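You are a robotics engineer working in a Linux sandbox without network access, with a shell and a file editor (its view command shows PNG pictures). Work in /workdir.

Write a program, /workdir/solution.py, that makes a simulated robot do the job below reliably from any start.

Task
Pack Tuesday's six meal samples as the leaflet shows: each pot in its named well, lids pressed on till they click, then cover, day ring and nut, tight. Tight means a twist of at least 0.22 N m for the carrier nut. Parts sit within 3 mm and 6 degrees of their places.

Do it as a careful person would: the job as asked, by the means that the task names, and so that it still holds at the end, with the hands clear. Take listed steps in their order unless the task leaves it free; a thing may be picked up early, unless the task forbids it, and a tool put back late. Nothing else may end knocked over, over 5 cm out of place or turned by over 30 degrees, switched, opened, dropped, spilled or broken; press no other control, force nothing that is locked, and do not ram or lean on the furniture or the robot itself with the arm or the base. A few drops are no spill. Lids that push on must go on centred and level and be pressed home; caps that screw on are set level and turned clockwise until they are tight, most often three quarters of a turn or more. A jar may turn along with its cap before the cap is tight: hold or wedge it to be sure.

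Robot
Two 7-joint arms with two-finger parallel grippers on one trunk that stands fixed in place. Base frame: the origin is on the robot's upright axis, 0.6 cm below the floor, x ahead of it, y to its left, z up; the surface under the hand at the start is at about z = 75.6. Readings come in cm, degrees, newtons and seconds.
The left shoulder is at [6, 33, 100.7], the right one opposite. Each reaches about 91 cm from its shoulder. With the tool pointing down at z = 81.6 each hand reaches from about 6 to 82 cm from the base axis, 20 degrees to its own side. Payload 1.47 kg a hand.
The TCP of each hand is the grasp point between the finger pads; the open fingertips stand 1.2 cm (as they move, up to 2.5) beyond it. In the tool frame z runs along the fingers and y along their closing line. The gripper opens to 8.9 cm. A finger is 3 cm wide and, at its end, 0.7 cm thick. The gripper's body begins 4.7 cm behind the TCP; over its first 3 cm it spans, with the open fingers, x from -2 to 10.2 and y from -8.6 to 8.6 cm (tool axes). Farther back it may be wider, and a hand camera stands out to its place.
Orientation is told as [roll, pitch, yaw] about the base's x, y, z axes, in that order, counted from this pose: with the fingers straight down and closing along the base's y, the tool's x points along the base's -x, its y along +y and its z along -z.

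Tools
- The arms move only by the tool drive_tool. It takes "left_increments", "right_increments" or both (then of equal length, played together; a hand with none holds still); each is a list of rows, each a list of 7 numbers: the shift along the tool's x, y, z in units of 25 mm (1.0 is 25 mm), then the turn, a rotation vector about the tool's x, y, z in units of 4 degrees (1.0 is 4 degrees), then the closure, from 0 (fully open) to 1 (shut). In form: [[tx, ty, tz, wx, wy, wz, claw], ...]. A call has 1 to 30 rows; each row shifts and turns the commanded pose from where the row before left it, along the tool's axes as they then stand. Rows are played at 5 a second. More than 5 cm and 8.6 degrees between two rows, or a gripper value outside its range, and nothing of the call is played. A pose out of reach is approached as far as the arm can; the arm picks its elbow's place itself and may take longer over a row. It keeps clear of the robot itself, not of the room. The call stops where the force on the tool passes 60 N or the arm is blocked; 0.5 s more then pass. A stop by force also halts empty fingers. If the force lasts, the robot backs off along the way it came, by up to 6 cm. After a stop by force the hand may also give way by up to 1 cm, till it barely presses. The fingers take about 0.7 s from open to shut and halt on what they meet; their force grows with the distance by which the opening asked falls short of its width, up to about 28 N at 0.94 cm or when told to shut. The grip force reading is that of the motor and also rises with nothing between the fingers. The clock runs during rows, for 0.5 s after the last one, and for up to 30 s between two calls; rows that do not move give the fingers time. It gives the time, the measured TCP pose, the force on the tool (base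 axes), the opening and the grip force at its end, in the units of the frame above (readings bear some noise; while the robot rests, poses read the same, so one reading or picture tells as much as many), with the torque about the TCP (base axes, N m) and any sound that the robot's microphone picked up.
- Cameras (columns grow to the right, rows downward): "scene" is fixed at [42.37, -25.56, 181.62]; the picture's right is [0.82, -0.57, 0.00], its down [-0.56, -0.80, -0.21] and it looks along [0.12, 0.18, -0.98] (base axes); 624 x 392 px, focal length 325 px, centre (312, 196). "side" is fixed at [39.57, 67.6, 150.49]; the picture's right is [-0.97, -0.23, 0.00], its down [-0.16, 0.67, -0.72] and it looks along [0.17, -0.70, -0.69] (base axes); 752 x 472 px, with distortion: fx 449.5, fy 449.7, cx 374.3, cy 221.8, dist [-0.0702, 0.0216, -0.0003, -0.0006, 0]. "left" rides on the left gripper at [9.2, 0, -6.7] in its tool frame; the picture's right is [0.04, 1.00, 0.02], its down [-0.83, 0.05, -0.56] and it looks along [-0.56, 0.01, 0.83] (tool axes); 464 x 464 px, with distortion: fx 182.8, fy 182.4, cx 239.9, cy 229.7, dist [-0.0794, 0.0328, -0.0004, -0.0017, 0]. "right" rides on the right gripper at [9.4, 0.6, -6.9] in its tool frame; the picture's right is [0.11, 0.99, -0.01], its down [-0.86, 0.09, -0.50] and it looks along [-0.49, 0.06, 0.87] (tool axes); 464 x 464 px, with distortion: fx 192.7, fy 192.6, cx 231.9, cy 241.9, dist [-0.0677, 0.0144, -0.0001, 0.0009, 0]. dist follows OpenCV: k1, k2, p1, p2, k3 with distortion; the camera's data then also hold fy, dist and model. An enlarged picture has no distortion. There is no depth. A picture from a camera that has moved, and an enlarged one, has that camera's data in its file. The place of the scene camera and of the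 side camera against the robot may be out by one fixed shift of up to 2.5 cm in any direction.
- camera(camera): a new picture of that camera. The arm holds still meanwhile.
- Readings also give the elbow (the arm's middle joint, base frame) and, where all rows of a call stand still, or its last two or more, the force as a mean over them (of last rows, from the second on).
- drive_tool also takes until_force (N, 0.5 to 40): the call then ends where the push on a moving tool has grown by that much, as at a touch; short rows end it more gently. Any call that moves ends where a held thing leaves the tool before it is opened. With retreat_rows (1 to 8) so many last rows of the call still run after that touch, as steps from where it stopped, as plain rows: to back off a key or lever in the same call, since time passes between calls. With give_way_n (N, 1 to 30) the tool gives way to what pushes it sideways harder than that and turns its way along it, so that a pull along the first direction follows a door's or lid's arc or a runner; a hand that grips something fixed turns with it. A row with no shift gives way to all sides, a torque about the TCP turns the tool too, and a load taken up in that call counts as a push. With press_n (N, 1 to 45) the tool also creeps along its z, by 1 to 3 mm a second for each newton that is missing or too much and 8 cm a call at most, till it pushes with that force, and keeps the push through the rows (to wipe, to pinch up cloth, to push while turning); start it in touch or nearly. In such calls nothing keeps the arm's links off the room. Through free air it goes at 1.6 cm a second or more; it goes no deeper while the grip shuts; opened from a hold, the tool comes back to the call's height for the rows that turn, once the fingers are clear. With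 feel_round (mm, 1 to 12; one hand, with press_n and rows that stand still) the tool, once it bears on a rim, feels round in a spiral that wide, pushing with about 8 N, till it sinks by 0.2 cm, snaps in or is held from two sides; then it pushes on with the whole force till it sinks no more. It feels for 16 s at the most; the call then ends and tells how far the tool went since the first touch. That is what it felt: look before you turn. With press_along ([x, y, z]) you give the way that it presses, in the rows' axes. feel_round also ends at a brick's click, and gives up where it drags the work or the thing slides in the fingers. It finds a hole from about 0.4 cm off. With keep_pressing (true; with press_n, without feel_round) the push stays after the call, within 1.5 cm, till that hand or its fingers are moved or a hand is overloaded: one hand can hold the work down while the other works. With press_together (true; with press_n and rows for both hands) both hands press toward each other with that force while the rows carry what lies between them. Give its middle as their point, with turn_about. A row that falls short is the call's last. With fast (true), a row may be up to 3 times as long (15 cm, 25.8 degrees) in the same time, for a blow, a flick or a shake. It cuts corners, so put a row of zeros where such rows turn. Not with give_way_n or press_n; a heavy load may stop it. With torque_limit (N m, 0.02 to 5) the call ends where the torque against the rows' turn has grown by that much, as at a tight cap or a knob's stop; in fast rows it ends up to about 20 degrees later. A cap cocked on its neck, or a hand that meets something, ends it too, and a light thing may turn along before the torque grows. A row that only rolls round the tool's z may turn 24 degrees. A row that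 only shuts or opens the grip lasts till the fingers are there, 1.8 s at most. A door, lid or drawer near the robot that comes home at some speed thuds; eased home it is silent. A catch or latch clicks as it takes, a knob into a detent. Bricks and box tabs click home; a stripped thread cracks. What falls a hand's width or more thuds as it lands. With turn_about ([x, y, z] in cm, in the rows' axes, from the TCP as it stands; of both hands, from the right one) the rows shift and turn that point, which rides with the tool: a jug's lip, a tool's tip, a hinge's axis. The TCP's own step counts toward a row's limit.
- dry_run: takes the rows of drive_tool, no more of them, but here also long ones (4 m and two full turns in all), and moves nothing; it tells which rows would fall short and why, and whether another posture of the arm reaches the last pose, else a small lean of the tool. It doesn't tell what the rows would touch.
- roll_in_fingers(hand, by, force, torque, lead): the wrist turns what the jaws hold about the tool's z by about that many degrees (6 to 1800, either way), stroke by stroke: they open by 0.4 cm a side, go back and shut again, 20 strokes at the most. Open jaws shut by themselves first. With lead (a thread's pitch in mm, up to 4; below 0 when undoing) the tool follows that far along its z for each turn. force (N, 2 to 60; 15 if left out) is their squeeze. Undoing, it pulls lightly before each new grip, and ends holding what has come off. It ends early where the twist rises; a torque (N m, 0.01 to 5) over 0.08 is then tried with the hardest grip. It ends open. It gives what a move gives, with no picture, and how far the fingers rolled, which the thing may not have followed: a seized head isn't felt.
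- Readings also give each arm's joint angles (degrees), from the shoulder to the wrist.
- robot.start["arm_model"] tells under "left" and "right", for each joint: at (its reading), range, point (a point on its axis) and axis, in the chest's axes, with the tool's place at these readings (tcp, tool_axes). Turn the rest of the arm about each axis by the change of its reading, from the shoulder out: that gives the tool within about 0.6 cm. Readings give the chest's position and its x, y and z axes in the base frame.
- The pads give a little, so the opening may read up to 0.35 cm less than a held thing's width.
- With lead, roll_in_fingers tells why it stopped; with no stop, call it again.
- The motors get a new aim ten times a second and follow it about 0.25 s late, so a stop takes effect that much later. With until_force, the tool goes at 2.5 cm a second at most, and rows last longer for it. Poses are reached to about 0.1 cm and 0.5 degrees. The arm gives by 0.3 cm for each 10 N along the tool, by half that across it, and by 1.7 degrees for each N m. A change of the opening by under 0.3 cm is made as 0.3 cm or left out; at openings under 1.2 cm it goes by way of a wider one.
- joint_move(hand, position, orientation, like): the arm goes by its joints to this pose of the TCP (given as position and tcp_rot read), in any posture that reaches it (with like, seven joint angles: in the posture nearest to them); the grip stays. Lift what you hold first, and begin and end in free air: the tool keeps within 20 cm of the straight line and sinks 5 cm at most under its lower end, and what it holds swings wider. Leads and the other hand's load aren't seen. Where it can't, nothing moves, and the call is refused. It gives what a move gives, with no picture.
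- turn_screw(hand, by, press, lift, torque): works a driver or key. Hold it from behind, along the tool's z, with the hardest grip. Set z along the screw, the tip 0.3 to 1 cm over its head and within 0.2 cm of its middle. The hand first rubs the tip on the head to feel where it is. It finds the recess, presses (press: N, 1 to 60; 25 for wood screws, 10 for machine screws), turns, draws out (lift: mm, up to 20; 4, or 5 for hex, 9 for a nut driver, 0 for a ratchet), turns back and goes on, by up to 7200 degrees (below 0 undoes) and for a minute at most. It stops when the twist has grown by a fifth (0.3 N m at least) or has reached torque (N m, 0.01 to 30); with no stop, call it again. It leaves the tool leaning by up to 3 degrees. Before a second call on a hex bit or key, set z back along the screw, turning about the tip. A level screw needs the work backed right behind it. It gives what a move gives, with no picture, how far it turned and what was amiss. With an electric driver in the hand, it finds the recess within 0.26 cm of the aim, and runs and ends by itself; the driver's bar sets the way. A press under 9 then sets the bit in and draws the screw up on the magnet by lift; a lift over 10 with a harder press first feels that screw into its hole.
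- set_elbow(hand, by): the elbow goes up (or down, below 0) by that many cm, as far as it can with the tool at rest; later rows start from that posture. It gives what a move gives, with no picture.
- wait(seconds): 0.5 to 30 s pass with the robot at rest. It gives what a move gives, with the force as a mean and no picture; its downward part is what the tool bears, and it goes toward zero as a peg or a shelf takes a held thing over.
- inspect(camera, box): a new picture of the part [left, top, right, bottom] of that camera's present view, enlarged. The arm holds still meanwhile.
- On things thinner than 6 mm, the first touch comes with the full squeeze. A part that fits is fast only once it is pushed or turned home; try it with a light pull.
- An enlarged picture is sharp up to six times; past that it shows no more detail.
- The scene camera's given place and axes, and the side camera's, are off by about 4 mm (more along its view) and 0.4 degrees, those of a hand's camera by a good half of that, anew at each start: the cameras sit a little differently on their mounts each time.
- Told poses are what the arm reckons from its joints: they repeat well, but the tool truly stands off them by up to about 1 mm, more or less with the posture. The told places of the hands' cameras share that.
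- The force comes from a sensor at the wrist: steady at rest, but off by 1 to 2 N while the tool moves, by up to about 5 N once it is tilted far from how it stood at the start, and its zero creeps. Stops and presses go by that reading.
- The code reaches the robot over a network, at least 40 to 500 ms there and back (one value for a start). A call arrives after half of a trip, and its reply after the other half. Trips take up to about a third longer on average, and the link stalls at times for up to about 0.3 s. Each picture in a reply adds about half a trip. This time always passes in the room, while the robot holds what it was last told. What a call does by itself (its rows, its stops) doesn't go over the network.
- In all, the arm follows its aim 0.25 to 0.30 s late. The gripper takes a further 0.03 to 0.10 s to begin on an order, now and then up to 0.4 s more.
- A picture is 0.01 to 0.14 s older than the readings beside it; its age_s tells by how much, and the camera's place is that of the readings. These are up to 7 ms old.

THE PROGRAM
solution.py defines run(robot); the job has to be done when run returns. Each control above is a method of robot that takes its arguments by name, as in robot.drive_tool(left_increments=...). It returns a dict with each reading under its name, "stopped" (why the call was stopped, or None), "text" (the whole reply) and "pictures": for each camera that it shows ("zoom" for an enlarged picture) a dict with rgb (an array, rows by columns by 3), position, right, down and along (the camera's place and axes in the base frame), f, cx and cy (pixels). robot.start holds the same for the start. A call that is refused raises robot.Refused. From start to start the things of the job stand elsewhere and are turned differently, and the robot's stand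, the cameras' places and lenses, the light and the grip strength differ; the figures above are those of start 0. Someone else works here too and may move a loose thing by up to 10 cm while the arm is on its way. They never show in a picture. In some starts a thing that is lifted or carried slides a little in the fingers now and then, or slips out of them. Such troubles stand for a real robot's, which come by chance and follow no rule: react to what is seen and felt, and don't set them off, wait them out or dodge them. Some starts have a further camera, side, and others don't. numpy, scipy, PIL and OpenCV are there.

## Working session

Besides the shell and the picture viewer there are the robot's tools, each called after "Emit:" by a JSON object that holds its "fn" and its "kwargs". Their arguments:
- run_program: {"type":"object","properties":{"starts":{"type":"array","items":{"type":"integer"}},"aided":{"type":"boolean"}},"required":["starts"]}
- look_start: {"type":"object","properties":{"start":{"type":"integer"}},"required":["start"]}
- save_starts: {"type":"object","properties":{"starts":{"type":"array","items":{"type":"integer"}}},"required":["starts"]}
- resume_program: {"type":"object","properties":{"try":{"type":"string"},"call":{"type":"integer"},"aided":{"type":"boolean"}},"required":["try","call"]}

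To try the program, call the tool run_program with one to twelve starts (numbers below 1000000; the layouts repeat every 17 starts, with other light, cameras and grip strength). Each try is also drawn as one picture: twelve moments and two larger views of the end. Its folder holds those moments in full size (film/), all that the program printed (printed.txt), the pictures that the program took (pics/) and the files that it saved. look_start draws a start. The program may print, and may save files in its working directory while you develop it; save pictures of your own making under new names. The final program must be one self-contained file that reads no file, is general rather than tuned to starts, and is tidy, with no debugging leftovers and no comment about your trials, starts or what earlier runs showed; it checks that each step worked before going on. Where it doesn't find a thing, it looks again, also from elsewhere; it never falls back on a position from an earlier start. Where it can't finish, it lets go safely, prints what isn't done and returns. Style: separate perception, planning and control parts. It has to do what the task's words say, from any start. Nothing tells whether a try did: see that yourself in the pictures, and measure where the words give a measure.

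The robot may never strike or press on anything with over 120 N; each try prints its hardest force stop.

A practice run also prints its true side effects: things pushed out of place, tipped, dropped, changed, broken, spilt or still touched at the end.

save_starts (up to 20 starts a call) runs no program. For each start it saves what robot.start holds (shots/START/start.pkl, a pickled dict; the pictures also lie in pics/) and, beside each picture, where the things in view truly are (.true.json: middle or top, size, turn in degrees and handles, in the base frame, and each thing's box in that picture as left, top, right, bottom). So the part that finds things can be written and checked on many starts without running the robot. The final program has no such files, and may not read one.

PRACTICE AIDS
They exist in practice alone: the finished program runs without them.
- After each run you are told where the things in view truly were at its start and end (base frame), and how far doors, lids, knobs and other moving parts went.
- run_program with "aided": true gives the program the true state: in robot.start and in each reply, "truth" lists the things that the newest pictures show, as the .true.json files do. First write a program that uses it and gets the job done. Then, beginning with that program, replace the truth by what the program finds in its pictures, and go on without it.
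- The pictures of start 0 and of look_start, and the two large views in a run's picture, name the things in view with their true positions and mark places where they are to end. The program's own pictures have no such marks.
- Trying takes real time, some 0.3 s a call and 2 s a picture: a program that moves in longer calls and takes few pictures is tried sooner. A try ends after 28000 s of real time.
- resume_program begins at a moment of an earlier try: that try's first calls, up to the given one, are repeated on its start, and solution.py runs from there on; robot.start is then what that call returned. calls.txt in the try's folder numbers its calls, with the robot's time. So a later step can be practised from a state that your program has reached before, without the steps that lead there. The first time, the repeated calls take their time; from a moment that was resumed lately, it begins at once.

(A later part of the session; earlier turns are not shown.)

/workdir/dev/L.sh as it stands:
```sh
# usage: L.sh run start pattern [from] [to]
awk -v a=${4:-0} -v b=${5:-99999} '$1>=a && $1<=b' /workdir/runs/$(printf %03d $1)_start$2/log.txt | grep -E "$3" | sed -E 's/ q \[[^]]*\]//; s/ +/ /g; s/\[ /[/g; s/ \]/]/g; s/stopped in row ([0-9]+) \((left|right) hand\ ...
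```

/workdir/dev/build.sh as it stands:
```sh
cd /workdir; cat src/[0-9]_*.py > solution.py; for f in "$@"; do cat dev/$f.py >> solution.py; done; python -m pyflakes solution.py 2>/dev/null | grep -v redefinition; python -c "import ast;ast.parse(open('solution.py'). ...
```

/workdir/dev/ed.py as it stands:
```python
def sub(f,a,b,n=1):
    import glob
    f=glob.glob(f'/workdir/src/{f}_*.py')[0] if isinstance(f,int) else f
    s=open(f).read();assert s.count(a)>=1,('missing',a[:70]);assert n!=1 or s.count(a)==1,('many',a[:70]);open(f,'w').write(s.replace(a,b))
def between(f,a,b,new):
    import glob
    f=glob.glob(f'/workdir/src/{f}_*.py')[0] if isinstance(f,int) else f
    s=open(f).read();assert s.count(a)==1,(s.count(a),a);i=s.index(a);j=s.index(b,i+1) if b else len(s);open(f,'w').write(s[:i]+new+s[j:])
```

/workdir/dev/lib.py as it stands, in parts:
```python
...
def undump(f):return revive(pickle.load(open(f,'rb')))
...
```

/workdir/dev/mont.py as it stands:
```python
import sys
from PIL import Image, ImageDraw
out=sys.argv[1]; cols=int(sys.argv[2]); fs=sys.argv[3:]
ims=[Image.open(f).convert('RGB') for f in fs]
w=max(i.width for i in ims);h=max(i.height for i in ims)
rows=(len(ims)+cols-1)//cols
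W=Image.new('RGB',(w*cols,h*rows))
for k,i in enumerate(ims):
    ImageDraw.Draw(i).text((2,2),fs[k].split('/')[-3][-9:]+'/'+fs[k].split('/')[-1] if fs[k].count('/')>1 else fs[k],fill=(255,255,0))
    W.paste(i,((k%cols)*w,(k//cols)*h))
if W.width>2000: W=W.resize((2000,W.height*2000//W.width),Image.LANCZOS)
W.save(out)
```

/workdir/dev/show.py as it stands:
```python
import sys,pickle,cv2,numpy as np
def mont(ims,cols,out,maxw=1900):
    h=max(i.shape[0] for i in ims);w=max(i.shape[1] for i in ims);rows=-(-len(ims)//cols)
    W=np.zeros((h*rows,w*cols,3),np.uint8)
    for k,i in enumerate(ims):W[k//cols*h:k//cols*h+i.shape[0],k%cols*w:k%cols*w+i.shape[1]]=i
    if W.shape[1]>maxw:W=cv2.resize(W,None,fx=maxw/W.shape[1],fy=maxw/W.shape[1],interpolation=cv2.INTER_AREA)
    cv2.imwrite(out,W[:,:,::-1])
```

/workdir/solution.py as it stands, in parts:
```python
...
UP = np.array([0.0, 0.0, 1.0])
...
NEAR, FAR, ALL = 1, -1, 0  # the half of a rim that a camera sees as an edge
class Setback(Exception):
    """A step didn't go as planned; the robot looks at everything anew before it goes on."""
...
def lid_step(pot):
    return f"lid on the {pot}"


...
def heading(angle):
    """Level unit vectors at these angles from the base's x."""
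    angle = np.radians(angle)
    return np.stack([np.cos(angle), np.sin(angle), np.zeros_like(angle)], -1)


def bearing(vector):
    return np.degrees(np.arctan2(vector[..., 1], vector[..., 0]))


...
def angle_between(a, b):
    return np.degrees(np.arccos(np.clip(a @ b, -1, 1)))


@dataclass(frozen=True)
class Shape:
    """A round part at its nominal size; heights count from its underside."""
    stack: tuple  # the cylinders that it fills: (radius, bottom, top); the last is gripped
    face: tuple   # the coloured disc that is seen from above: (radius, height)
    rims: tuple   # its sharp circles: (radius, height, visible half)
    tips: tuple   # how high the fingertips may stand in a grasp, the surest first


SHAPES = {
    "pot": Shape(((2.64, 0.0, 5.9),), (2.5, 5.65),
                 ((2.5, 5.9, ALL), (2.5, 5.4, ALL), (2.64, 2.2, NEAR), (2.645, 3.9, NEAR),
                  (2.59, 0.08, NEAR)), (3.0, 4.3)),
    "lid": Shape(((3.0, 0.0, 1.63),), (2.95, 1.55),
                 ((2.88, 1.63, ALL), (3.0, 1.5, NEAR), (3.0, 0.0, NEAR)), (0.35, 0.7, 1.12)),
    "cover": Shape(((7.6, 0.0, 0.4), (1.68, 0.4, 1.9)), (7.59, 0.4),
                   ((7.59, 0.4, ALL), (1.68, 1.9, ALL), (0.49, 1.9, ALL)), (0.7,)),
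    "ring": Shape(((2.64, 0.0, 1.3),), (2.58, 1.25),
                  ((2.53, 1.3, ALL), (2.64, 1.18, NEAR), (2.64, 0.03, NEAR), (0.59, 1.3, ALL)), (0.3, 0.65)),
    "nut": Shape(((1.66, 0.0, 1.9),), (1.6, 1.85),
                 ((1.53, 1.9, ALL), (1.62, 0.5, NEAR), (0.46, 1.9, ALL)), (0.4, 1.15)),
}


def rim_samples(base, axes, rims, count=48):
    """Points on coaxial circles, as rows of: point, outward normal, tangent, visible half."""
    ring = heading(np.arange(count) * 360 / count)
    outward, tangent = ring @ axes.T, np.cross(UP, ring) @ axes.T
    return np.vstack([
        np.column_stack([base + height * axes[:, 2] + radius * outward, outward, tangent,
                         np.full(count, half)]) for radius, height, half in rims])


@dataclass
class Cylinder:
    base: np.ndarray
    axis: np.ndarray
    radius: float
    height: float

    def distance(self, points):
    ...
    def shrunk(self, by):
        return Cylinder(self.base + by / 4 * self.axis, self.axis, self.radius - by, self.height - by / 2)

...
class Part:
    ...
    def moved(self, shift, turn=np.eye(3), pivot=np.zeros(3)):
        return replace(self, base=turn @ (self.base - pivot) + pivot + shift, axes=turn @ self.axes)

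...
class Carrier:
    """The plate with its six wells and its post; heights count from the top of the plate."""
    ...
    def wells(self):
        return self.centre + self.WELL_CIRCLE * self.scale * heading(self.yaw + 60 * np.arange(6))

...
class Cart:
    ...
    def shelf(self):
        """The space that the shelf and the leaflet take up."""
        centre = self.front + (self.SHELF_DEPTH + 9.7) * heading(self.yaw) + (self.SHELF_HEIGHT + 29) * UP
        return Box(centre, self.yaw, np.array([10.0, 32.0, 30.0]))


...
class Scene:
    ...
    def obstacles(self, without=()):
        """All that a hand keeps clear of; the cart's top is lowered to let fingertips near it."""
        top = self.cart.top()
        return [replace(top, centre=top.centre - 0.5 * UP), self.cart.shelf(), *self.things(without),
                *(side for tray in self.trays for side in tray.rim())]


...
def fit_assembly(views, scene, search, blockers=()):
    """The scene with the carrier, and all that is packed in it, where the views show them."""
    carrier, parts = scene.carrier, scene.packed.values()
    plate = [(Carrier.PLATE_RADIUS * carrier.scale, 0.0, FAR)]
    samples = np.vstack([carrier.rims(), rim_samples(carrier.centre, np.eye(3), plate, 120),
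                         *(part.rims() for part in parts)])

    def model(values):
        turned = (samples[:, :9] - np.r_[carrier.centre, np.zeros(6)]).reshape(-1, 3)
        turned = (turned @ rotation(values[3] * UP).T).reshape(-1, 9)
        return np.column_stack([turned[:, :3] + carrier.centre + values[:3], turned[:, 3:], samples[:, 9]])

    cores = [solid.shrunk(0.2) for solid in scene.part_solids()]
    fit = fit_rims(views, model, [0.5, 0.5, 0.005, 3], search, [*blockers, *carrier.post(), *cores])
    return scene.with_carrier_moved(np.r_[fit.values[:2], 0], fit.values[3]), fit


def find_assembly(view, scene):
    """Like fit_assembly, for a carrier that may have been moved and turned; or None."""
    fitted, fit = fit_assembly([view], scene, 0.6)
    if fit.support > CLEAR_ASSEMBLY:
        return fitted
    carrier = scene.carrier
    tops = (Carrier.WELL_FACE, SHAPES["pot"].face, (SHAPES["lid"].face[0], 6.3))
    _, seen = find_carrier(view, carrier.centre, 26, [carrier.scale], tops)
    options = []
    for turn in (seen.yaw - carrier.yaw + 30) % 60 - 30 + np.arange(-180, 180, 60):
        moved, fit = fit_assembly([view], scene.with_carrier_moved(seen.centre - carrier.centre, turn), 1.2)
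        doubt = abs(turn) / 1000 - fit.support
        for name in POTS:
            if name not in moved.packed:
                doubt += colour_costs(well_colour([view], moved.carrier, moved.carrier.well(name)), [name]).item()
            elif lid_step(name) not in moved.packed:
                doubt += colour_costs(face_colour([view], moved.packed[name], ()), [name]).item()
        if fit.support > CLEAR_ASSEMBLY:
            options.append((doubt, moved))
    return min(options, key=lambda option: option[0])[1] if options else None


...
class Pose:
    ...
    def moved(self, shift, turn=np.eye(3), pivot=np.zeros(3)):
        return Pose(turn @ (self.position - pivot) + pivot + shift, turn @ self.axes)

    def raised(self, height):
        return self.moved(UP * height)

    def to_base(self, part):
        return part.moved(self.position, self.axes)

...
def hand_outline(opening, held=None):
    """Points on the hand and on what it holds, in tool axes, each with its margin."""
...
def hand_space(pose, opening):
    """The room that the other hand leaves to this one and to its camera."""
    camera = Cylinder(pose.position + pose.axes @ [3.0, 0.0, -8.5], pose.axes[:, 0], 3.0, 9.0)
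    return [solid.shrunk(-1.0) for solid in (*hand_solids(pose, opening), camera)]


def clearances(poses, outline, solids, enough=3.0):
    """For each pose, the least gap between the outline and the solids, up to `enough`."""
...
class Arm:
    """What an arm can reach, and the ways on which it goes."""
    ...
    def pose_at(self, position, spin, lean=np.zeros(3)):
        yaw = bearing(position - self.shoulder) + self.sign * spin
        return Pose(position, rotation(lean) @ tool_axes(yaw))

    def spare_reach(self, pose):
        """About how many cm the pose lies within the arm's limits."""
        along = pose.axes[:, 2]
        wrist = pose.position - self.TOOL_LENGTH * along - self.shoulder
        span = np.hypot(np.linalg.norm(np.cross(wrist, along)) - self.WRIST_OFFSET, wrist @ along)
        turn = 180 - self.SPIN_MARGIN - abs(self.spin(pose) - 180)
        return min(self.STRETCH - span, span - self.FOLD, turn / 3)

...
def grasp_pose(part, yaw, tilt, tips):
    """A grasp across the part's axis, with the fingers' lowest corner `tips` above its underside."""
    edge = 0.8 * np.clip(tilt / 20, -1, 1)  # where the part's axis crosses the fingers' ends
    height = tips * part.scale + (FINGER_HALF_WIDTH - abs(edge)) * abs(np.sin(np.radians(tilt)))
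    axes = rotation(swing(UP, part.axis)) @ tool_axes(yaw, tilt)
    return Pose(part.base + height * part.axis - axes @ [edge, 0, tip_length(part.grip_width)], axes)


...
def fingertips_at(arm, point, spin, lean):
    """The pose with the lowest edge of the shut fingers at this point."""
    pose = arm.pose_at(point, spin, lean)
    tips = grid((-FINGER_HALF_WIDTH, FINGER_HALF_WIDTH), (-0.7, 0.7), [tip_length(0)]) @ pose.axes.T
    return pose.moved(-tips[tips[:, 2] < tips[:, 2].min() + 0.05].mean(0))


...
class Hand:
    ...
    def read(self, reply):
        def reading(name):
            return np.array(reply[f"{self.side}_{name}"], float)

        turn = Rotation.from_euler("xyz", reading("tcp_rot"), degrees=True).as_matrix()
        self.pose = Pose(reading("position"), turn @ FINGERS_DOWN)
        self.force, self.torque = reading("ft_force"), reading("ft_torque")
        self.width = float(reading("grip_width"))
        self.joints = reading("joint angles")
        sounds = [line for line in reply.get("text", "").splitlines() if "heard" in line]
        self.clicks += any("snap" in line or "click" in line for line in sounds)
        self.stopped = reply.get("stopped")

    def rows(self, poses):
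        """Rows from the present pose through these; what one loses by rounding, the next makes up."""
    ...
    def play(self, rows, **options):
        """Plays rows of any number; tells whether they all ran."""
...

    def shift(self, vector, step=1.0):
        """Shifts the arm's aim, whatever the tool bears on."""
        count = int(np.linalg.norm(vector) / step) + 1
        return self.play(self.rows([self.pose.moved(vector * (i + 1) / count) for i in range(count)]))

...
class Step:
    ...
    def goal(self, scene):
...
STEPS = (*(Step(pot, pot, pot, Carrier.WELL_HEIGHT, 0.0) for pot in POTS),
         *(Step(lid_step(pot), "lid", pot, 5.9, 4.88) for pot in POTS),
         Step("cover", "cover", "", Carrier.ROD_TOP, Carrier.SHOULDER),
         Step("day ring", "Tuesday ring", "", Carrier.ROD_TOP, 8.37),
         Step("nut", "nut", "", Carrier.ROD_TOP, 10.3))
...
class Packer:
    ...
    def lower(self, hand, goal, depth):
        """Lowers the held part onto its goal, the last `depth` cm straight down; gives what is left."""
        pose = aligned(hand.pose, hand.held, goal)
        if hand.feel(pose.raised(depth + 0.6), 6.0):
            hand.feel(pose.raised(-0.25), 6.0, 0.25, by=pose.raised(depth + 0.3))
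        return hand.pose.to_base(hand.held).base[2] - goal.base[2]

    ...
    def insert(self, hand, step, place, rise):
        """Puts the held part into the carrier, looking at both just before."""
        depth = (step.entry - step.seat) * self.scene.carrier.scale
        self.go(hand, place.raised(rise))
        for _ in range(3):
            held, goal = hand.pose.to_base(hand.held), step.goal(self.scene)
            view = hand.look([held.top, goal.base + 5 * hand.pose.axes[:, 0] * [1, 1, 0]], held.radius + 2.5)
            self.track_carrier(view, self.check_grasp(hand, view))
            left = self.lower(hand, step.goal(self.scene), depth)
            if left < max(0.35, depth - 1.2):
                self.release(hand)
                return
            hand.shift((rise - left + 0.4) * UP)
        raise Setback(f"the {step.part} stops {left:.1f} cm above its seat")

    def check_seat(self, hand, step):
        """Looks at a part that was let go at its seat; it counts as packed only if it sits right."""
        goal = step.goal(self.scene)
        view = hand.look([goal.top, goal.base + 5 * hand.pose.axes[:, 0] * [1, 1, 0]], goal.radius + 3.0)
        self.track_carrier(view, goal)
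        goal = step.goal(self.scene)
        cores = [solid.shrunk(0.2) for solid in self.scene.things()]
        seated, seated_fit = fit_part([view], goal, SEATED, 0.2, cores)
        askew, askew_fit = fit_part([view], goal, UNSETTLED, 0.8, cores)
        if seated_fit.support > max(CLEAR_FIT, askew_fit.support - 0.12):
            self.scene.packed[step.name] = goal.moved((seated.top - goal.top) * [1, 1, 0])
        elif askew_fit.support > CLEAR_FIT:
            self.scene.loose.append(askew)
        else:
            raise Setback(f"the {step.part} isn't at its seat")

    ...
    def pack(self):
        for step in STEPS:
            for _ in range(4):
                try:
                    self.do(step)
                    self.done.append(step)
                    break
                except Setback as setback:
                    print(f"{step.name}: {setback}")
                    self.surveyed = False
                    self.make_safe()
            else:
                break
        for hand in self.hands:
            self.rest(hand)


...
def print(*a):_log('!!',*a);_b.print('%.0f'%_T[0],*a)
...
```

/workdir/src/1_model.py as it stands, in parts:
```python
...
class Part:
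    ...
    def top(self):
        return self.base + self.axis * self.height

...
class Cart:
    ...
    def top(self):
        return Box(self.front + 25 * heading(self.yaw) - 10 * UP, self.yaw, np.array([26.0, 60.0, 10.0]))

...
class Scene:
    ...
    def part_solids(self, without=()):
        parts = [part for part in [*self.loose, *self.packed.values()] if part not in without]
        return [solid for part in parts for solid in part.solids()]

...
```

```bash
cd /workdir && python dev/mont.py /tmp/a.jpg 2 runs/016_start6/335_asm.jpg runs/016_start8/409_asm.jpg; ls runs/016_start6 | head -30; ls runs/016_start6/film; cat dev/x1.py dev/t4.py dev/nut.py
```

```text
023_asm.jpg
023_asm.pkl
040_survey.pkl
042_pick.jpg
042_pick.pkl
048_asm.jpg
048_asm.pkl
048_check_grasp.jpg
048_check_grasp.pkl
053_asm.jpg
053_asm.pkl
053_check_seat.jpg
053_check_seat.pkl
053_check_seat_free.jpg
053_check_seat_free.pkl
053_state.pkl
055_pick.jpg
055_pick.pkl
061_asm.jpg
061_asm.pkl
061_check_grasp.jpg
061_check_grasp.pkl
067_asm.jpg
067_asm.pkl
067_check_seat.jpg
067_check_seat.pkl
067_check_seat_free.jpg
067_check_seat_free.pkl
067_state.pkl
069_pick.jpg
00_0s.png
01_30s.png
02_69s.png
03_97s.png
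04_140s.png
05_178s.png
06_255s.png
07_320s.png
08_444s.png
09_551s.png
10_727s.png
11_796s.png

def run(robot):
    h=Hand(robot,'left')
    def D(rows,**k):
        p=h.pose.position;r=robot.drive_tool(left_increments=rows,**k);h.read(r);a=h.pose.position-p;h.read(robot.wait(seconds=1.0));print(rows[0][2],len(rows),'want %.3f'%(rows[0][2]*2.5*len(rows)),a,h.pose.position-p)
    D([[0,0,.4,0,0,0,0]]*2)
    for v in(.0011,.0011,.0011,.0028,.0028,.0028,.1014,.1):D([[0,0,v,0,0,0,0]]*30)
    for v in(.0011,.0011,.0011):D([[0,0,v,0,0,-.3,0]]*30,torque_limit=.2)
    for v in(.0028,.0028):D([[0,0,v,0,0,.3,0]]*30,torque_limit=.2)
from lib import *
for run,side in(('011_start23/169','right'),('011_start25/170','left')):
    sc,err,op,st=undump(f'runs/{run}_state.pkl');step=[s for s in STEPS if s.name==st][0];goal=step.goal(sc)
    parts=sorted((p for p in sc.loose if p.name==step.part),key=lambda p:level_distance(p.base,goal.base))
    arms=[Arm('left'),Arm('right')];t=plan_transfer(sc,arms,parts,goal,3);a=t.arm
    print(a.side,t.pick.position,a.spin(t.pick),a.spare_reach(t.pick),a.spare_reach(t.pick.raised(3.3)),[round(a.spare_reach(t.pick.raised(h)),1) for h in(6,9,12,16)])
    o=hand_outline(6.8);so=[*sc.obstacles(),a.other_at_rest]
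    for w in(0,6.8):print([clearances([t.pick.raised(h)],hand_outline(w),so)[0].round(1) for h in(3.3,6,9,12,16)],clearances([a.rest],hand_outline(w),so))
    print(sc.cart)
import re,sys,glob
for f in sorted(glob.glob(f'/workdir/runs/{sys.argv[1]}/log.txt')):
    o=[]
    for l in open(f):
        m=re.search(r'F \[([^]]*)\] Tz (\S+)',l)
        if 'roll<twist' in l:o.append(m[2].replace('0.','.'))
        elif 'roll<screw' in l:
            if float(re.search(r' w (\S+)',l)[1])<3.9:o.append('STOP@'+l.split()[0] if 'stopped' in l else 's')
        elif '!!' in l and 'nut' in l:o.append('!!')
        if 'heard' in l and o:o.append(l[l.index('heard'):].strip())
    print(f.split('/')[-2],' '.join(o).replace('s ','s'))
```

View /tmp/a.jpg

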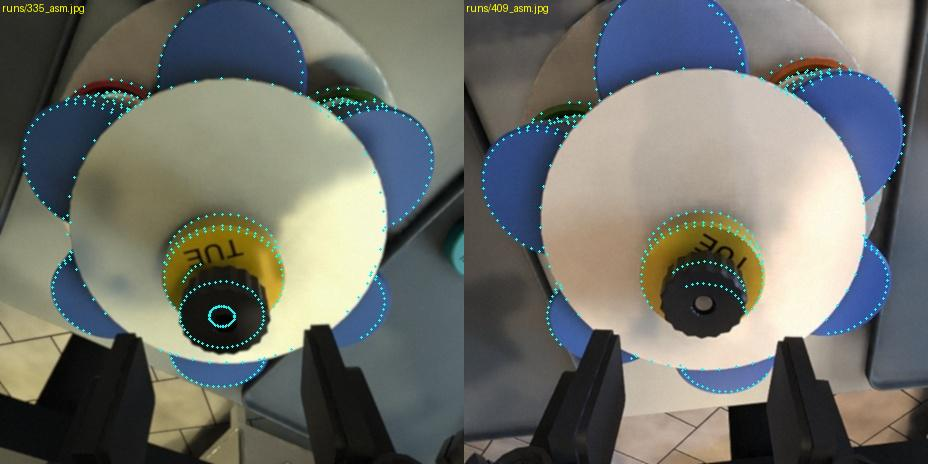

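View /workdir/start0/pics/000_side.png

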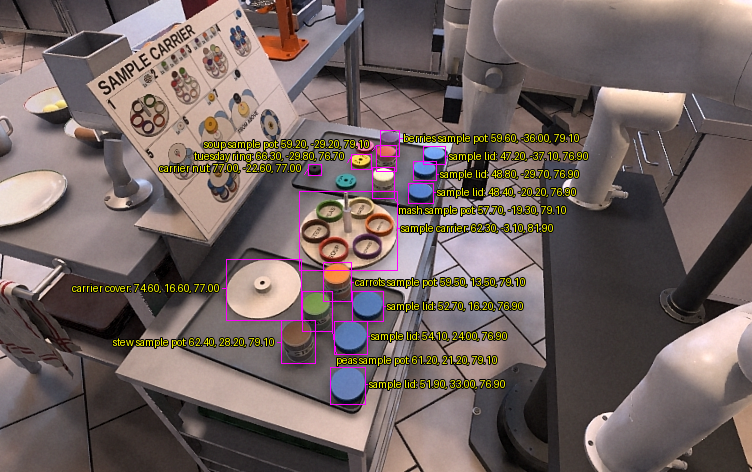

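```bash
cd /workdir && for f in $(grep -l "slipped" runs/01*/log.txt); do echo == $f; grep -B4 "slipped" $f | sed -E 's/ q \[[^]]*\]//; s/ +/ /g' | cut -c1-200; done; head -5 runs/016_start6/calls.txt | cut -c1-150; grep -n "STEP nut" runs/016_start6/log.txt; sed -n '296,300p' runs/016_start6/calls.txt | cut -c1-100; cat dev/t5.py
```

```text
== runs/016_start0/log.txt
282 622 l feel<pick [74.54 16.47 81.15] F [-0.1 0.5 0. ] Tz 0.01 w 4.19
283 624 l feel<pick [74.51 16.54 79.31] F [0. 0.5 0. ] Tz 0.01 w 4.19
284 626 l set_fingers<grip [74.5 16.52 79.31] F [0.1 0.3 0. ] Tz 0.01 w 3.32
285 628 l shift<pick [74.45 16.56 82.52] F [0. 0.5 0.1] Tz 0.01 w 2.01 stopped in row 4 (left hand): the held thing left the tool; the commanded pose is now the measured one
285 628 !! cover: the cover slipped out of the left hand
== runs/016_start14/log.txt
 44 101 r feel<pick [ 56.31 -30.34 85.03] F [-0.2 0.1 0. ] Tz 0.01 w 6.0
 45 104 r feel<pick [ 56.31 -30.38 81.66] F [-0.1 0. 0.1] Tz 0.01 w 6.0
 46 105 r set_fingers<grip [ 56.33 -30.37 81.69] F [ 0. -0.2 -0.1] Tz 0.01 w 5.07
 47 106 r shift<pick [ 56.34 -30.29 86.31] F [-0.3 0.1 0.2] Tz 0.01 w 3.81 stopped in row 5 (right hand): the held thing left the tool; the commanded pose is now the measured one
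 47 106 !! peas: the peas slipped out of the right hand
== runs/016_start23/log.txt
 56 120 l feel<pick [ 52.29 -14.3 84.35] F [ 0.2 0.1 -0.2] Tz 0.01 w 6.2
 57 123 l feel<pick [ 52.3 -14.17 80.76] F [ 0.3 -0.2 -0.3] Tz 0.0 w 6.2
 58 124 l set_fingers<grip [ 52.25 -14.25 80.8 ] F [ 0.3 0.3 -0.2] Tz 0.0 w 5.28
 59 126 l shift<pick [ 52.23 -14.23 85.42] F [ 0.3 -0.2 -0.5] Tz -0.01 w 3.99 stopped in row 5 (left hand): the held thing left the tool; the commanded pose is now the measured one
 59 126 !! stew: the stew slipped out of the left hand
1 0.2 s camera
2 0.3 s camera
3 2.8 s joint_move
4 5.4 s joint_move
5 10.9 s drive_tool
333:273   512 STEP nut
365:299   554 STEP nut
400:335   626 STEP nut
423:363   702 STEP nut
296 550.6 s drive_tool
297 551.6 s drive_tool
298 553.1 s drive_tool
299 554.5 s drive_tool
300 557.2 s drive_tool
from lib import *
from multiprocessing import Pool
pat=sys.argv[1]
def one(f):
    rng=np.random.default_rng(abs(hash(f))%1000);a=list(undump(f));o=[]
    for d in(0,rng.uniform(1.2,3),rng.uniform(3,9)):
        sh=d*heading(rng.uniform(0,360))
        if 'asm' in f:
            s,ft=fit_assembly(a[0],a[1].with_carrier_moved(sh,0),*a[2:]);e=level_distance(s.carrier.centre,a[1].carrier.centre)
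        else:
            p,ft=fit_part(a[0],a[1].moved(sh),*a[2:]);e=level_distance(p.base,a[1].base)
        o.append(ft.support if d==0 or e>.5 else np.nan)
    return o
if __name__=='__main__':
  with Pool(4) as P:
    for k in('asm','pick','check_seat','check_grasp'):
        fs=sorted(glob.glob(f'runs/{pat}/*_{k}.pkl'));r=np.array(P.map(one,fs))
        print(k,len(r),'true',np.percentile(r[:,0],[0,2,10,50]),'near',np.nanpercentile(r[:,1],[50,90,98,100]),'far',np.nanpercentile(r[:,2],[50,90,98,100]),fs[r[:,0].argmin()],fs[np.nanargmax(np.nanmax(r[:,1:],1))])
```

```bash
cd /workdir && ls runs | tr '\n' ' '; for f in $(grep -l "left the tool" runs/*/log.txt runs/*/printed.txt | grep -v 016_); do echo == $f; grep -B3 -A1 "left the tool" $f | sed -E 's/ q \[[^]]*\]//; s/ +/ /g' | cut -c1-200; done; bash dev/L.sh 16 23 '!!|FIT check_grasp|PLAN' | head -50
```

```text
002_start0 005_start0 006_start0 007_start2 007_start5 008_start1 008_start15 008_start16 008_start5 008_start6 008_start8 009_start17 009_start18 009_start19 009_start20 009_start21 009_start22 009_start24 009_start26 009_start27 009_start28 009_start29 009_start30 010_start19 010_start21 011_start19 011_start21 011_start23 011_start25 012_start19 013_start19 014_start21 015_start19 016_start0 016_start14 016_start15 016_start16 016_start19 016_start2 016_start23 016_start25 016_start6 016_start8 == runs/006_start0/printed.txt
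move[ 59.6 -36. 86.69] right t 79.7 [ 59.72 -36.09 86.69] [-0.2, 0.2, -90.0] F [-0.2 0.1 -0.3] T [-0.03, -0.03, 0.0] w 7.32 0.2 None []
move[ 59.6 -36. 81.69] right t 81.7 [ 59.55 -35.98 81.71] [-0.2, 0.1, -90.0] F [ 0. 0.1 -0.1] T [-0.02, 0.0, 0.0] w 7.32 0.0 None []
grip 4.50 right t 83.7 [ 59.54 -35.98 81.69] [-0.1, 0.1, -90.0] F [-0.3 -0.1 0. ] T [-0.01, -0.02, 0.0] w 5.12 17.1 None []
move[ 59.6 -36. 96. ] right t 85.7 [ 59.66 -35.99 96.07] [-0.1, 0.4, -90.0] F [0.2 0.6 0.3] T [-0.1, 0.03, 0.01] w 4.43 0.1 stopped in row 4 (right hand): the held thing left the tool; the commanded p
move[56.54 1.4 96. ] right t 89.3 [56.61 1.26 95.99] [0.1, -0.2, -108.5] F [0.2 0.1 0.2] T [-0.03, 0.02, -0.01] w 4.5 0.0 None []
== runs/007_start2/printed.txt
 TRUE [('sample ca', [46.8, 12.9, 81.5], 0, -85.0, [75.6, 87.4]), ('carrier c', [46.8, 13.0, 83.7], 0, 83.0, [82.8, 84.6]), ('carrier n', [46.8, 12.9, 86.8], 0, -29.0, [85.9, 87.7])]
roll r 318.4 [46.8 13.01 88.28] err [-0.08 0.12 -0.22] [ 1.1 0. 90.3] F [0.2 0.3 0.2] T [-0.06, 0.04, 0.0] w 4.65 0.1 ['fingers rolled: 422.0', 'strokes: 5', 'stopped: the twist at the wrist rose to t
 TRUE [('sample ca', [46.8, 13.0, 81.5], 0, 132.0, [75.6, 87.4]), ('carrier c', [46.8, 13.0, 83.7], 0, -61.0, [82.8, 84.6]), ('carrier n', [46.8, 13.0, 86.7], 0, -136.0, [85.8, 87.6])]
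move r 319.9 [46.87 13.04 94.44] err [0.07 0.03 0.16] [ 0.3 -0.1 0.1] F [0.6 0.5 0.4] T [-0.08, 0.09, 0.01] w 0.0 22.2 ['stopped in row 2 (right hand): the held thing left the tool; the commanded pose
 40 87 PLAN peas left cost 0.1 tilt 0 spins 68 69 [51.09 26.9 75.61] [61.81 -3.1 76.32] True
 48 109 FIT check_grasp peas [-0.07 0. 0.09 -0.4 0.14 0.] sup 0.87 143 [61.81 -3.02 79.6]
 53 116 PLAN stew left cost 0.1 tilt 0 spins 70 81 [52.3 -14.24 75.63] [62.29 4.32 76.32] True
 59 126 !! stew: the stew slipped out of the left hand
 79 162 PLAN stew left cost 0.1 tilt 0 spins 70 81 [52.34 -14.19 75.64] [62.24 4.28 76.32] True
 88 189 FIT check_grasp stew [-0.09 0. 0.11 -0.02 0.46 0.] sup 0.86 146 [62.3 4.28 79.66]
 93 196 PLAN soup left cost 0.3 tilt 0 spins 68 38 [52.62 36.46 75.61] [56.11 8.42 76.32] True
101 211 FIT check_grasp soup [-0.08 0.01 0.05 0.47 -0.07 0.] sup 0.91 144 [56.2 8.47 79.59]
106 219 PLAN berries right cost 0.0 tilt 0 spins 69 59 [50.35 -26.06 75.64] [49.47 5.09 76.32] True
115 238 FIT check_grasp berries [-0.05 -0.03 0.06 0.52 0.38 -0.01] sup 0.81 149 [49.33 5.12 79.74]
120 245 PLAN carrots left cost 0.1 tilt 0 spins 67 81 [51.41 17.36 75.58] [49.02 -2.24 76.32] True
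129 266 FIT check_grasp carrots [-0.04 -0.03 0.06 -0.23 0.05 -0.] sup 0.90 142 [49.16 -2.27 79.8]
134 274 PLAN mash right cost 0.2 tilt 0 spins 71 52 [49.41 -34.04 75.65] [55.19 -6.45 76.32] True
143 293 FIT check_grasp mash [-0. -0.01 -0.03 0.51 0.08 -0.] sup 0.80 146 [55.06 -6.48 79.71]
148 300 PLAN lid left cost 0.4 tilt 0 spins 105 69 [44.32 -14.82 75.63] [61.98 -3.13 81.29] True
157 321 FIT check_grasp lid [-0.04 -0.01 0.03 0.12 0.09 -0.] sup 0.85 82 [61.99 -3.06 84.16]
172 341 PLAN lid right cost 0.5 tilt 0 spins 97 82 [43.46 20.14 75.56] [62.29 4.27 81.29] True
181 363 FIT check_grasp lid [-0.03 -0.01 -0.01 0.11 -0.14 -0.] sup 0.77 80 [62.21 4.28 84.27]
197 385 PLAN lid right cost 0.5 tilt 0 spins 29 64 [40.84 -22.6 75.63] [56.23 8.46 81.29] True
205 405 FIT check_grasp lid [0. 0.01 0.03 0.05 0.07 -0.] sup 0.72 83 [56.3 8.39 84.16]
220 426 PLAN lid left cost 1.9 tilt 10 spins 129 69 [43.49 34.96 75.6] [49.57 5.2 81.29] True
229 452 FIT check_grasp lid [-0.08 0.02 0.16 -0.04 -0.02 0.01] sup 0.93 81 [49.71 5.21 84.23]
243 472 PLAN lid right cost 0.8 tilt 10 spins 47 90 [42.64 27.7 75.58] [48.94 -2.29 81.29] True
253 496 FIT check_grasp lid [0.01 -0. 0.01 0.01 -0.11 -0.] sup 0.83 84 [48.86 -2.3 84.41]
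267 515 PLAN lid right cost 2.3 tilt 0 spins 186 46 [40.26 -32.92 75.63] [55.31 -6.33 81.29] True
275 539 FIT check_grasp lid [0.03 -0.01 0.16 -0.18 0.11 -0.] sup 0.53 81 [55.4 -6.45 84.02]
275 539 !! lid on the mash: the lid doesn't sit in the fingers as it did
277 542 FIT check_grasp lid [-0.06 0.02 0.27 2.76 -0.37 0.02] sup 0.75 81 [52.17 -18.36 78.33]
301 586 PLAN lid right cost 0.5 tilt 0 spins 72 47 [52.23 -18.39 75.63] [55.06 -6.29 81.29] True
304 598 !! lid on the mash: the lid isn't where it was
324 634 PLAN lid right cost 0.4 tilt 0 spins 72 47 [43.24 -20.84 75.63] [55.08 -6.28 81.29] True
333 655 FIT check_grasp lid [-0.02 0.05 0.01 0.05 -0.1 -0.] sup 0.77 84 [55.14 -6.26 84.32]
347 675 PLAN cover left cost 0.0 tilt 0 spins 67 69 [65.96 25.41 75.57] [55.66 0.94 82.91] True
357 697 FIT check_grasp cover [0.05 -0.03 -0.03 0.13 -0.13 0.] sup 0.96 120 [55.73 0.91 89.74]
362 708 PLAN Tuesday ring right cost 0.0 tilt 0 spins 66 70 [58.84 -21.82 75.61] [55.49 0.85 84.84] True
372 730 FIT check_grasp Tuesday ring [-0.07 0. 0.08 0.04 -0.47 0.] sup 0.84 128 [55.59 0.74 89.71]
378 739 PLAN nut right cost 0.6 tilt 10 spins 27 70 [65.97 -17.04 75.56] [55.59 0.97 86.8] True
386 754 FIT check_grasp nut [-0.01 0.02 -0.01 0.04 0.15 -0.01] sup 0.92 115 [55.74 1.01 89.77]
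474 1013 !! All is packed and the nut is tight.
```

```bash
cd /workdir && python dev/mont.py /tmp/a.jpg 3 runs/016_start23/275_check_grasp.jpg runs/016_start23/277_check_grasp.jpg runs/016_start23/304_pick.jpg; bash dev/L.sh 16 6 '.' 273 300
```

```text
273 512 ASM track_carrier<check_seat [-0.01 0.02 0. -0.16] sup 0.68 299 [55.53 1.22 76.26] 26.6
273 512 FIT check_seat Tuesday ring [0.06 -0.05 -0.1 0. 0. -0.] sup 0.87 125 [55.6 1.16 84.67]
273 512 FIT check_seat Tuesday ring [0.07 -0.06 -0.12 0.07 -0.1 -0.] sup 0.88 125 [55.61 1.16 84.65]
273 512 STEP nut
273 512 PLAN nut right cost 2.0 tilt 28 spins 29 71 [66.53 -21.37 75.54] [55.53 1.22 86.74] True
274 518 r travel<pick [66.1 -21.19 82.47] F [-0.1 -0.2 0.] Tz 0.01 w 4.2
275 518 FIT pick nut [-0.01 0.03 -0.04 0. 0. 0.] sup 0.95 117 [66.52 -21.34 75.5]
276 520 r feel<pick [66.09 -21.24 80.79] F [-0.1 -0.1 0.] Tz 0.01 w 4.2
277 522 r feel<pick [66.13 -21.29 78.85] F [-0.3 -0.2 -0.2] Tz 0.01 w 4.2
278 523 r set_fingers<grip [66.12 -21.27 78.85] F [0. -0.2 0.] Tz 0.0 w 3.44
279 525 r shift<pick [66.08 -21.25 82.32] F [-0.1 -0.3 -0.4] Tz 0.01 w 3.44
280 529 r travel<insert [55.18 1.47 93.16] F [-0.1 -0.5 -0.2] Tz 0.02 w 3.44
281 529 FIT check_grasp nut [-0.14 0.03 0.17 0. 0.23 -0.] sup 0.92 117 [55.69 1.14 89.73]
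281 529 ASM track_carrier<insert [0.03 -0.03 -0. -0.06] sup 0.68 324 [55.56 1.19 76.26] 26.5
282 530 r feel<lower [55.09 1.48 91.79] F [0. -0.3 -0.3] Tz 0.01 w 3.44
283 532 r feel<lower [55.08 1.59 91.13] F [-0.5 -0.2 0.6] Tz 0.02 w 3.44 TOUCH 7
284 534 r shift<insert [55.07 1.57 93.63] F [0. -0.4 -0.7] Tz 0.01 w 3.44
285 534 FIT check_grasp nut [0.01 0.01 0.02 -0.23 -0.17 0.12] sup 0.94 117 [55.59 1.24 90.18]
285 534 ASM track_carrier<insert [0.01 -0. -0. -0.01] sup 0.66 333 [55.58 1.18 76.26] 26.5
286 535 r feel<lower [55.11 1.51 91.79] F [-0.1 -0.1 -0.7] Tz 0.0 w 3.44
287 537 r feel<lower [55.16 1.63 91.16] F [-0.2 -0.1 0.] Tz 0.0 w 3.44 TOUCH 8
288 539 r shift<insert [55.03 1.57 93.62] F [0. -0.1 -0.5] Tz 0.0 w 3.44
289 539 FIT check_grasp nut [-0. -0. -0.05 0.03 -0.08 -0.02] sup 0.92 117 [55.5 1.24 90.21]
289 539 ASM track_carrier<insert [-0.01 0.01 -0.01 0.04] sup 0.68 337 [55.57 1.19 76.26] 26.5
290 540 r feel<lower [55.2 1.52 91.82] F [-0.1 -0.3 -0.3] Tz 0.01 w 3.44
291 542 r feel<lower [55.08 1.57 91.16] F [0. -0.3 0.1] Tz 0.0 w 3.44 TOUCH 7
292 544 r shift<insert [54.97 1.52 93.55] F [-0.1 0. -0.5] Tz -0.02 w 3.44
292 544 !! nut: the nut stops 1.0 cm above its seat
293 547 r travel<set_down [39.4 4.1 81.37] F [-0.2 -0.3 -0.3] Tz 0.01 w 3.44
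294 547 FIT check_grasp nut [0.12 0. -0.08 0.1 0.02 -0.05] sup 0.97 117 [39.8 3.96 77.98]
295 549 r feel<lower [39.54 4.09 79.57] F [0. -0.2 -0.3] Tz 0.0 w 3.44
296 551 r feel<lower [39.58 4.11 78.33] F [-0.4 -0.8 2.9] Tz 0.01 w 3.44
297 552 r set_fingers<let_go [39.56 4.01 78.11] F [0. -0.2 -0.2] Tz 0.01 w 4.32
298 553 r shift<release [39.57 4.02 81.69] F [0. -0.2 0.] Tz 0.0 w 4.32
299 554 r shift<make_safe [39.54 4.03 84.67] F [0. -0.4 -0.2] Tz 0.0 w 4.32
299 554 STEP nut
300 557 r travel<view [53.42 3.69 107.65] F [-1. 0.2 0.3] Tz 0.0 w 8.88
```

View /tmp/a.jpg

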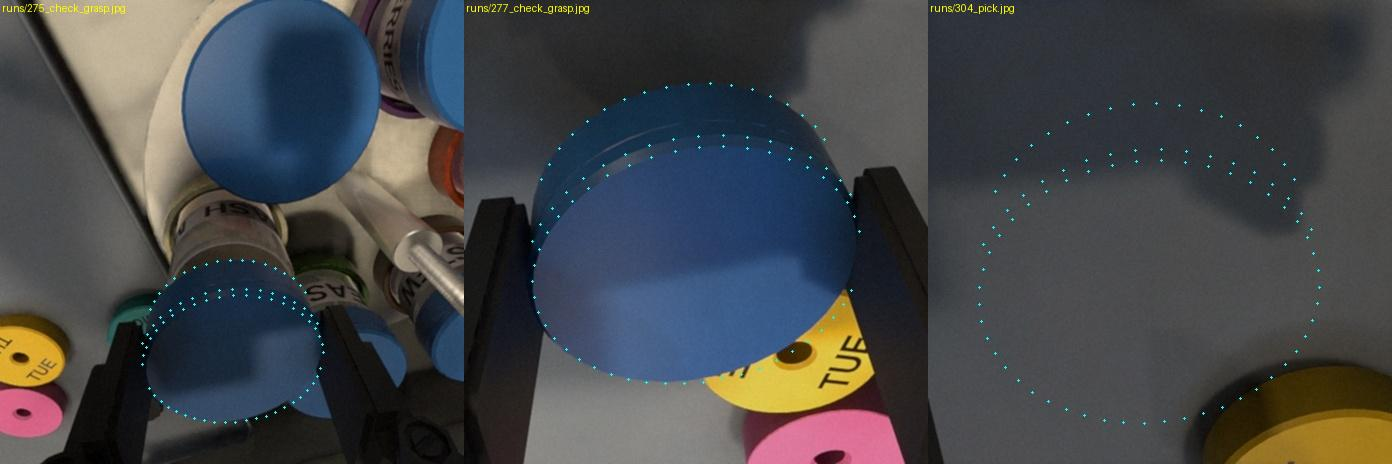

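```bash
cd /workdir && cat > dev/resume.py <<'E'
# usage: python dev/resume.py 016_start6 273 [extra.py]  -> builds solution.py that goes on from that state
import sys,base64,subprocess,zlib
run,call=sys.argv[1],int(sys.argv[2])
b=base64.b64encode(zlib.compress(open(f'/workdir/runs/{run}/{call:03d}_state.pkl','rb').read())).decode()
open('/workdir/dev/_res.py','w').write(f'''
import base64 as _b64, zlib as _z
def _revive(o):
    if isinstance(o,(list,tuple)):return type(o)(map(_revive,o))
    if isinstance(o,dict):
        d={{k:_revive(v) for k,v in o.items() if k!='_cls'}}
        if '_cls' not in o:return d
        x=object.__new__(globals()[o['_cls']]);x.__dict__.update(d);return x
    return o
_init=Packer.__init__
def _i(s,robot):
    _init(s,robot);_CALL[0]+={call}
    s.scene,errs,ops,name=_revive(_pk.loads(_z.decompress(_b64.b64decode("{b}"))))[:4]
    for h,e,o in zip(s.hands,errs,ops):h.mount_error,h.opening=e,o
    s.calibrated=s.surveyed=True
    s.done=list(STEPS[:[x.name for x in STEPS].index(name)])
    s.hands[0].clicks=sum(x.part=='lid' for x in s.done)
Packer.__init__=_i
''')
subprocess.run(['bash','/workdir/dev/build.sh','debug','_res',*sys.argv[3:]])
E
cd dev && cat > /tmp/e.py <<'E'
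from ed import *
sub(3,'''    carrier, parts = scene.carrier, scene.packed.values()
    plate = [(Carrier.PLATE_RADIUS * carrier.scale, 0.0, FAR)]
''','''    carrier = scene.carrier
    parts = [part for step, part in scene.packed.items()
             if lid_step(step) not in scene.packed and part.kind not in ("ring", "nut")]
    plate = [(Carrier.PLATE_RADIUS * carrier.scale, 0.0, FAR)]
''')
sub(6,'''        self.clicks += any("snap" in line or "click" in line for line in sounds)
''','''        self.clicks += sum(line.count("snap") + line.count("click") - line.count("pop") for line in sounds)
''')
sub(6,'''    def shift(self, vector''','''    def feel_round(self):
        """Bears down lightly and circles, till the held part drops into or onto its seat."""
        self.play(self.rows([self.pose] * 3), press_n=8.0, feel_round=3.0,
                  press_along=(-self.pose.axes[2]).tolist())

    def settle(self):
        """Holds still for fresh and steady readings."""
        self.play(self.rows([self.pose] * 4))

    def shift(self, vector''')
sub(8,'''            left = self.lower(hand, step.goal(self.scene), depth)
''','''            goal = step.goal(self.scene)
            left = self.lower(hand, goal, depth)
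            if not step.pot and abs(left - depth) < 0.4:
                hand.feel_round()
                left = hand.pose.to_base(hand.held).base[2] - goal.base[2]
''')
sub(8,'''        for step in STEPS:
            for _ in range(4):''','''        for step in STEPS[len(self.done):]:
            for _ in range(4):''')
between(4,'@dataclass\nclass Screwing',None,'''@dataclass
class Screwing:
    """One hand turns the nut between two spins of its wrist; the other holds the carrier."""
    turner: Arm
    spins: tuple  # where a clockwise stroke begins and where it ends
    holder: Arm
    hold: Pose


def holding_poses(scene, arm):
    """Poses in which the shut fingers, coming from outside, bear on the plate between two wells."""
    carrier, outline, solids = scene.carrier, hand_outline(0.0), scene.obstacles()
    for gap, lean, facing in itertools.product(range(6), (24, 32), (90, 180, 270)):
        outward = carrier.yaw + 30 + 60 * gap
        point = carrier.centre + (Carrier.PLATE_RADIUS * carrier.scale - 0.6) * heading(outward)
        spin = arm.sign * (outward + facing - bearing(point - arm.shoulder)) % 360
        pose = fingertips_at(arm, point, spin, lean * heading(outward + 90))
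        way = [pose.raised(0.5).moved(-back * pose.axes[:, 2]) for back in (0, 1.5, 3, 5, 7)]
        room = clearances(way, outline, solids, 0.5).min()
        if room > 0.05 and min(map(arm.spare_reach, way)) > 0.5:
            yield room, pose


def plan_screwing(scene, arms, position, opening):
    """Shares out the work for a nut that is gripped with the TCP at this position."""
    spins, outline, options = np.arange(20, 341, 10), hand_outline(opening), []
    for turner, holder in itertools.permutations(arms):
        turning = [turner.pose_at(position, spin) for spin in spins]
        reach = turner.spare_reach(turning[9])
        for room, hold in holding_poses(scene, holder):
            apart = angle_between(*heading(bearing(np.array([hold.position, turner.shoulder]) - position)))
            solids = [scene.cart.shelf(), *(solid.shrunk(-0.8) for solid in hand_space(hold, 0.0))]
            labels, count = ndimage.label(clearances(turning, outline, solids) > 0.8)
            for label in range(1, count + 1):
                first, last = spins[labels == label][[0, -1]]
                ends = (first, min(last, first + 200))[::-turner.sign]
                merit = min(last - first, 150) + 10 * min(reach, 5) + min(apart, 100) + 100 * room
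                if last - first >= 40 and reach > -1 and apart > 50:
                    options.append((merit, Screwing(turner, ends, holder, hold)))
    if not options:
        raise Setback("the hands can't both get at the carrier to tighten the nut")
    return max(options, key=lambda option: option[0])[1]


''')
E
python /tmp/e.py; cd ..; cat > dev/t6.py <<'E'
from lib import *
arms=[Arm('left'),Arm('right')]
for d in sorted(glob.glob('runs/01[1-6]*')):
    fs=[f for f in sorted(glob.glob(d+'/*_state.pkl')) if undump(f)[3]=='nut']
    if not fs:continue
    sc=undump(fs[0])[0];nut=STEPS[-1].goal(sc);sc.packed['nut']=nut;sc.loose=[p for p in sc.loose if p.name!='nut']
    t=time.time();H=[list(holding_poses(sc,a)) for a in arms]
    try:
        p=plan_screwing(sc,arms,grasp_pose(nut,0,0,.55).position,nut.grip_width+1.4);out=bearing(p.hold.position-sc.carrier.centre)
        print(d,'k%.2f'%sc.carrier.scale,sc.carrier.centre[:2],[len(h) for h in H],p.turner.side,p.spins,'out %.0f lean %.0f facing %.0f'%(out,angle_between(p.hold.axes[:,2],-UP),(bearing(-p.hold.axes[:,0])-out)%360),[round(r,2) for r,h in H[arms.index(p.holder)] if np.allclose(h.axes,p.hold.axes)],'%.1fs'%(time.time()-t))
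    except Setback as e:print(d,[len(h) for h in H],e)
E
python dev/t6.py
```

```text
Traceback (most recent call last):
  File "/tmp/e.py", line 1, in <module>
    from ed import *
ModuleNotFoundError: No module named 'ed'
Traceback (most recent call last):
  File "/workdir/dev/t6.py", line 7, in <module>
    t=time.time();H=[list(holding_poses(sc,a)) for a in arms]
                          ^^^^^^^^^^^^^
NameError: name 'holding_poses' is not defined
```

```bash
cd /workdir && cat > dev/E <<'E'
#!/bin/bash
# reads a python edit script from stdin
cd /workdir/dev && (echo "from ed import *"; cat) > _e.py && python _e.py
E
chmod +x dev/E; tail -n +2 /tmp/e.py | dev/E; python dev/t6.py
```

```text
runs/011_start21 k1.00 [64.98  6.43] [16, 12] left (np.int64(220), np.int64(20)) out -116 lean 32 facing 180 [np.float64(0.35)] 0.6s
runs/016_start0 k1.00 [61.93 -3.16] [16, 14] right (np.int64(20), np.int64(220)) out 111 lean 32 facing 180 [np.float64(0.36)] 0.6s
runs/016_start14 k0.98 [54.7   1.83] [17, 18] left (np.int64(340), np.int64(170)) out -57 lean 32 facing 180 [np.float64(0.34)] 0.5s
runs/016_start15 [2, 0] the hands can't both get at the carrier to tighten the nut
runs/016_start16 k0.99 [47.22 10.35] [15, 11] right (np.int64(130), np.int64(330)) out 112 lean 32 facing 180 [np.float64(0.33)] 0.6s
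runs/016_start19 k0.93 [46.6  13.08] [18, 10] right (np.int64(130), np.int64(330)) out 125 lean 32 facing 180 [np.float64(0.24)] 0.6s
runs/016_start2 k0.93 [52.7  14.29] [14, 10] left (np.int64(220), np.int64(20)) out -114 lean 32 facing 90 [np.float64(0.16)] 0.6s
runs/016_start23 k1.02 [55.59  0.97] [17, 15] right (np.int64(20), np.int64(220)) out 116 lean 32 facing 180 [np.float64(0.47)] 0.6s
runs/016_start25 k1.00 [53.94  4.25] [14, 14] right (np.int64(20), np.int64(220)) out 93 lean 32 facing 180 [np.float64(0.4)] 0.6s
runs/016_start6 k1.02 [55.53  1.22] [16, 14] right (np.int64(20), np.int64(220)) out 117 lean 32 facing 180 [np.float64(0.42)] 0.6s
runs/016_start8 k1.00 [54.08  4.37] [14, 14] left (np.int64(220), np.int64(20)) out -86 lean 32 facing 180 [np.float64(0.35)] 0.6s
```

```bash
cd /workdir && cat > dev/t7.py <<'E'
from lib import *
arm=Arm('left')
fs=[f for f in sorted(glob.glob('runs/016_start15/*_state.pkl')) if undump(f)[3]=='nut'];sc=undump(fs[0])[0];c=sc.carrier;print(c.scale,c.centre)
for lean in(24,32,38,45):
  for facing in(90,135,180):
    o=[]
    for inset in(.3,.6,.9):
        outward=c.yaw+90;point=c.centre+(11*c.scale-inset)*heading(outward)
        spin=arm.sign*(outward+facing-bearing(point-arm.shoulder))%360
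        p=fingertips_at(arm,point,spin,lean*heading(outward+90))
        o.append([clearances([p],hand_outline(0),s,3)[0].round(2) for s in(c.solids()[1:],sc.part_solids(sc.loose),[sc.cart.top()])])
    print(lean,facing,np.array(o).tolist())
E
python dev/t7.py
```

```text
0.8802323492755031 [65.85 10.12 75.91]
24 90 [[0.19, 0.46, 1.07], [-0.06, 0.23, 1.07], [-0.3, 0.1, 1.07]]
24 135 [[-0.33, -0.3, 1.07], [-0.34, -0.5, 1.07], [-0.56, -0.75, 1.07]]
24 180 [[0.05, 0.05, 1.07], [0.01, -0.1, 1.07], [-0.12, -0.21, 1.07]]
32 90 [[0.27, 0.78, 1.07], [0.01, 0.52, 1.07], [-0.23, 0.28, 1.07]]
32 135 [[-0.05, -0.17, 1.07], [-0.25, -0.38, 1.07], [-0.35, -0.63, 1.07]]
32 180 [[0.26, 0.24, 1.07], [0.09, 0.06, 1.07], [0.02, -0.09, 1.07]]
38 90 [[0.34, 0.85, 1.07], [0.08, 0.59, 1.07], [-0.16, 0.35, 1.07]]
38 135 [[0.09, -0.05, 1.07], [-0.16, -0.27, 1.07], [-0.21, -0.52, 1.07]]
38 180 [[0.41, 0.42, 1.07], [0.28, 0.22, 1.07], [0.23, 0.05, 1.07]]
45 90 [[0.44, 0.95, 1.07], [0.18, 0.69, 1.07], [-0.07, 0.44, 1.07]]
45 135 [[0.21, 0.12, 1.07], [-0.05, -0.11, 1.07], [-0.05, -0.36, 1.07]]
45 180 [[0.64, 0.63, -0.55], [0.53, 0.45, -0.55], [0.44, 0.25, -0.55]]
```

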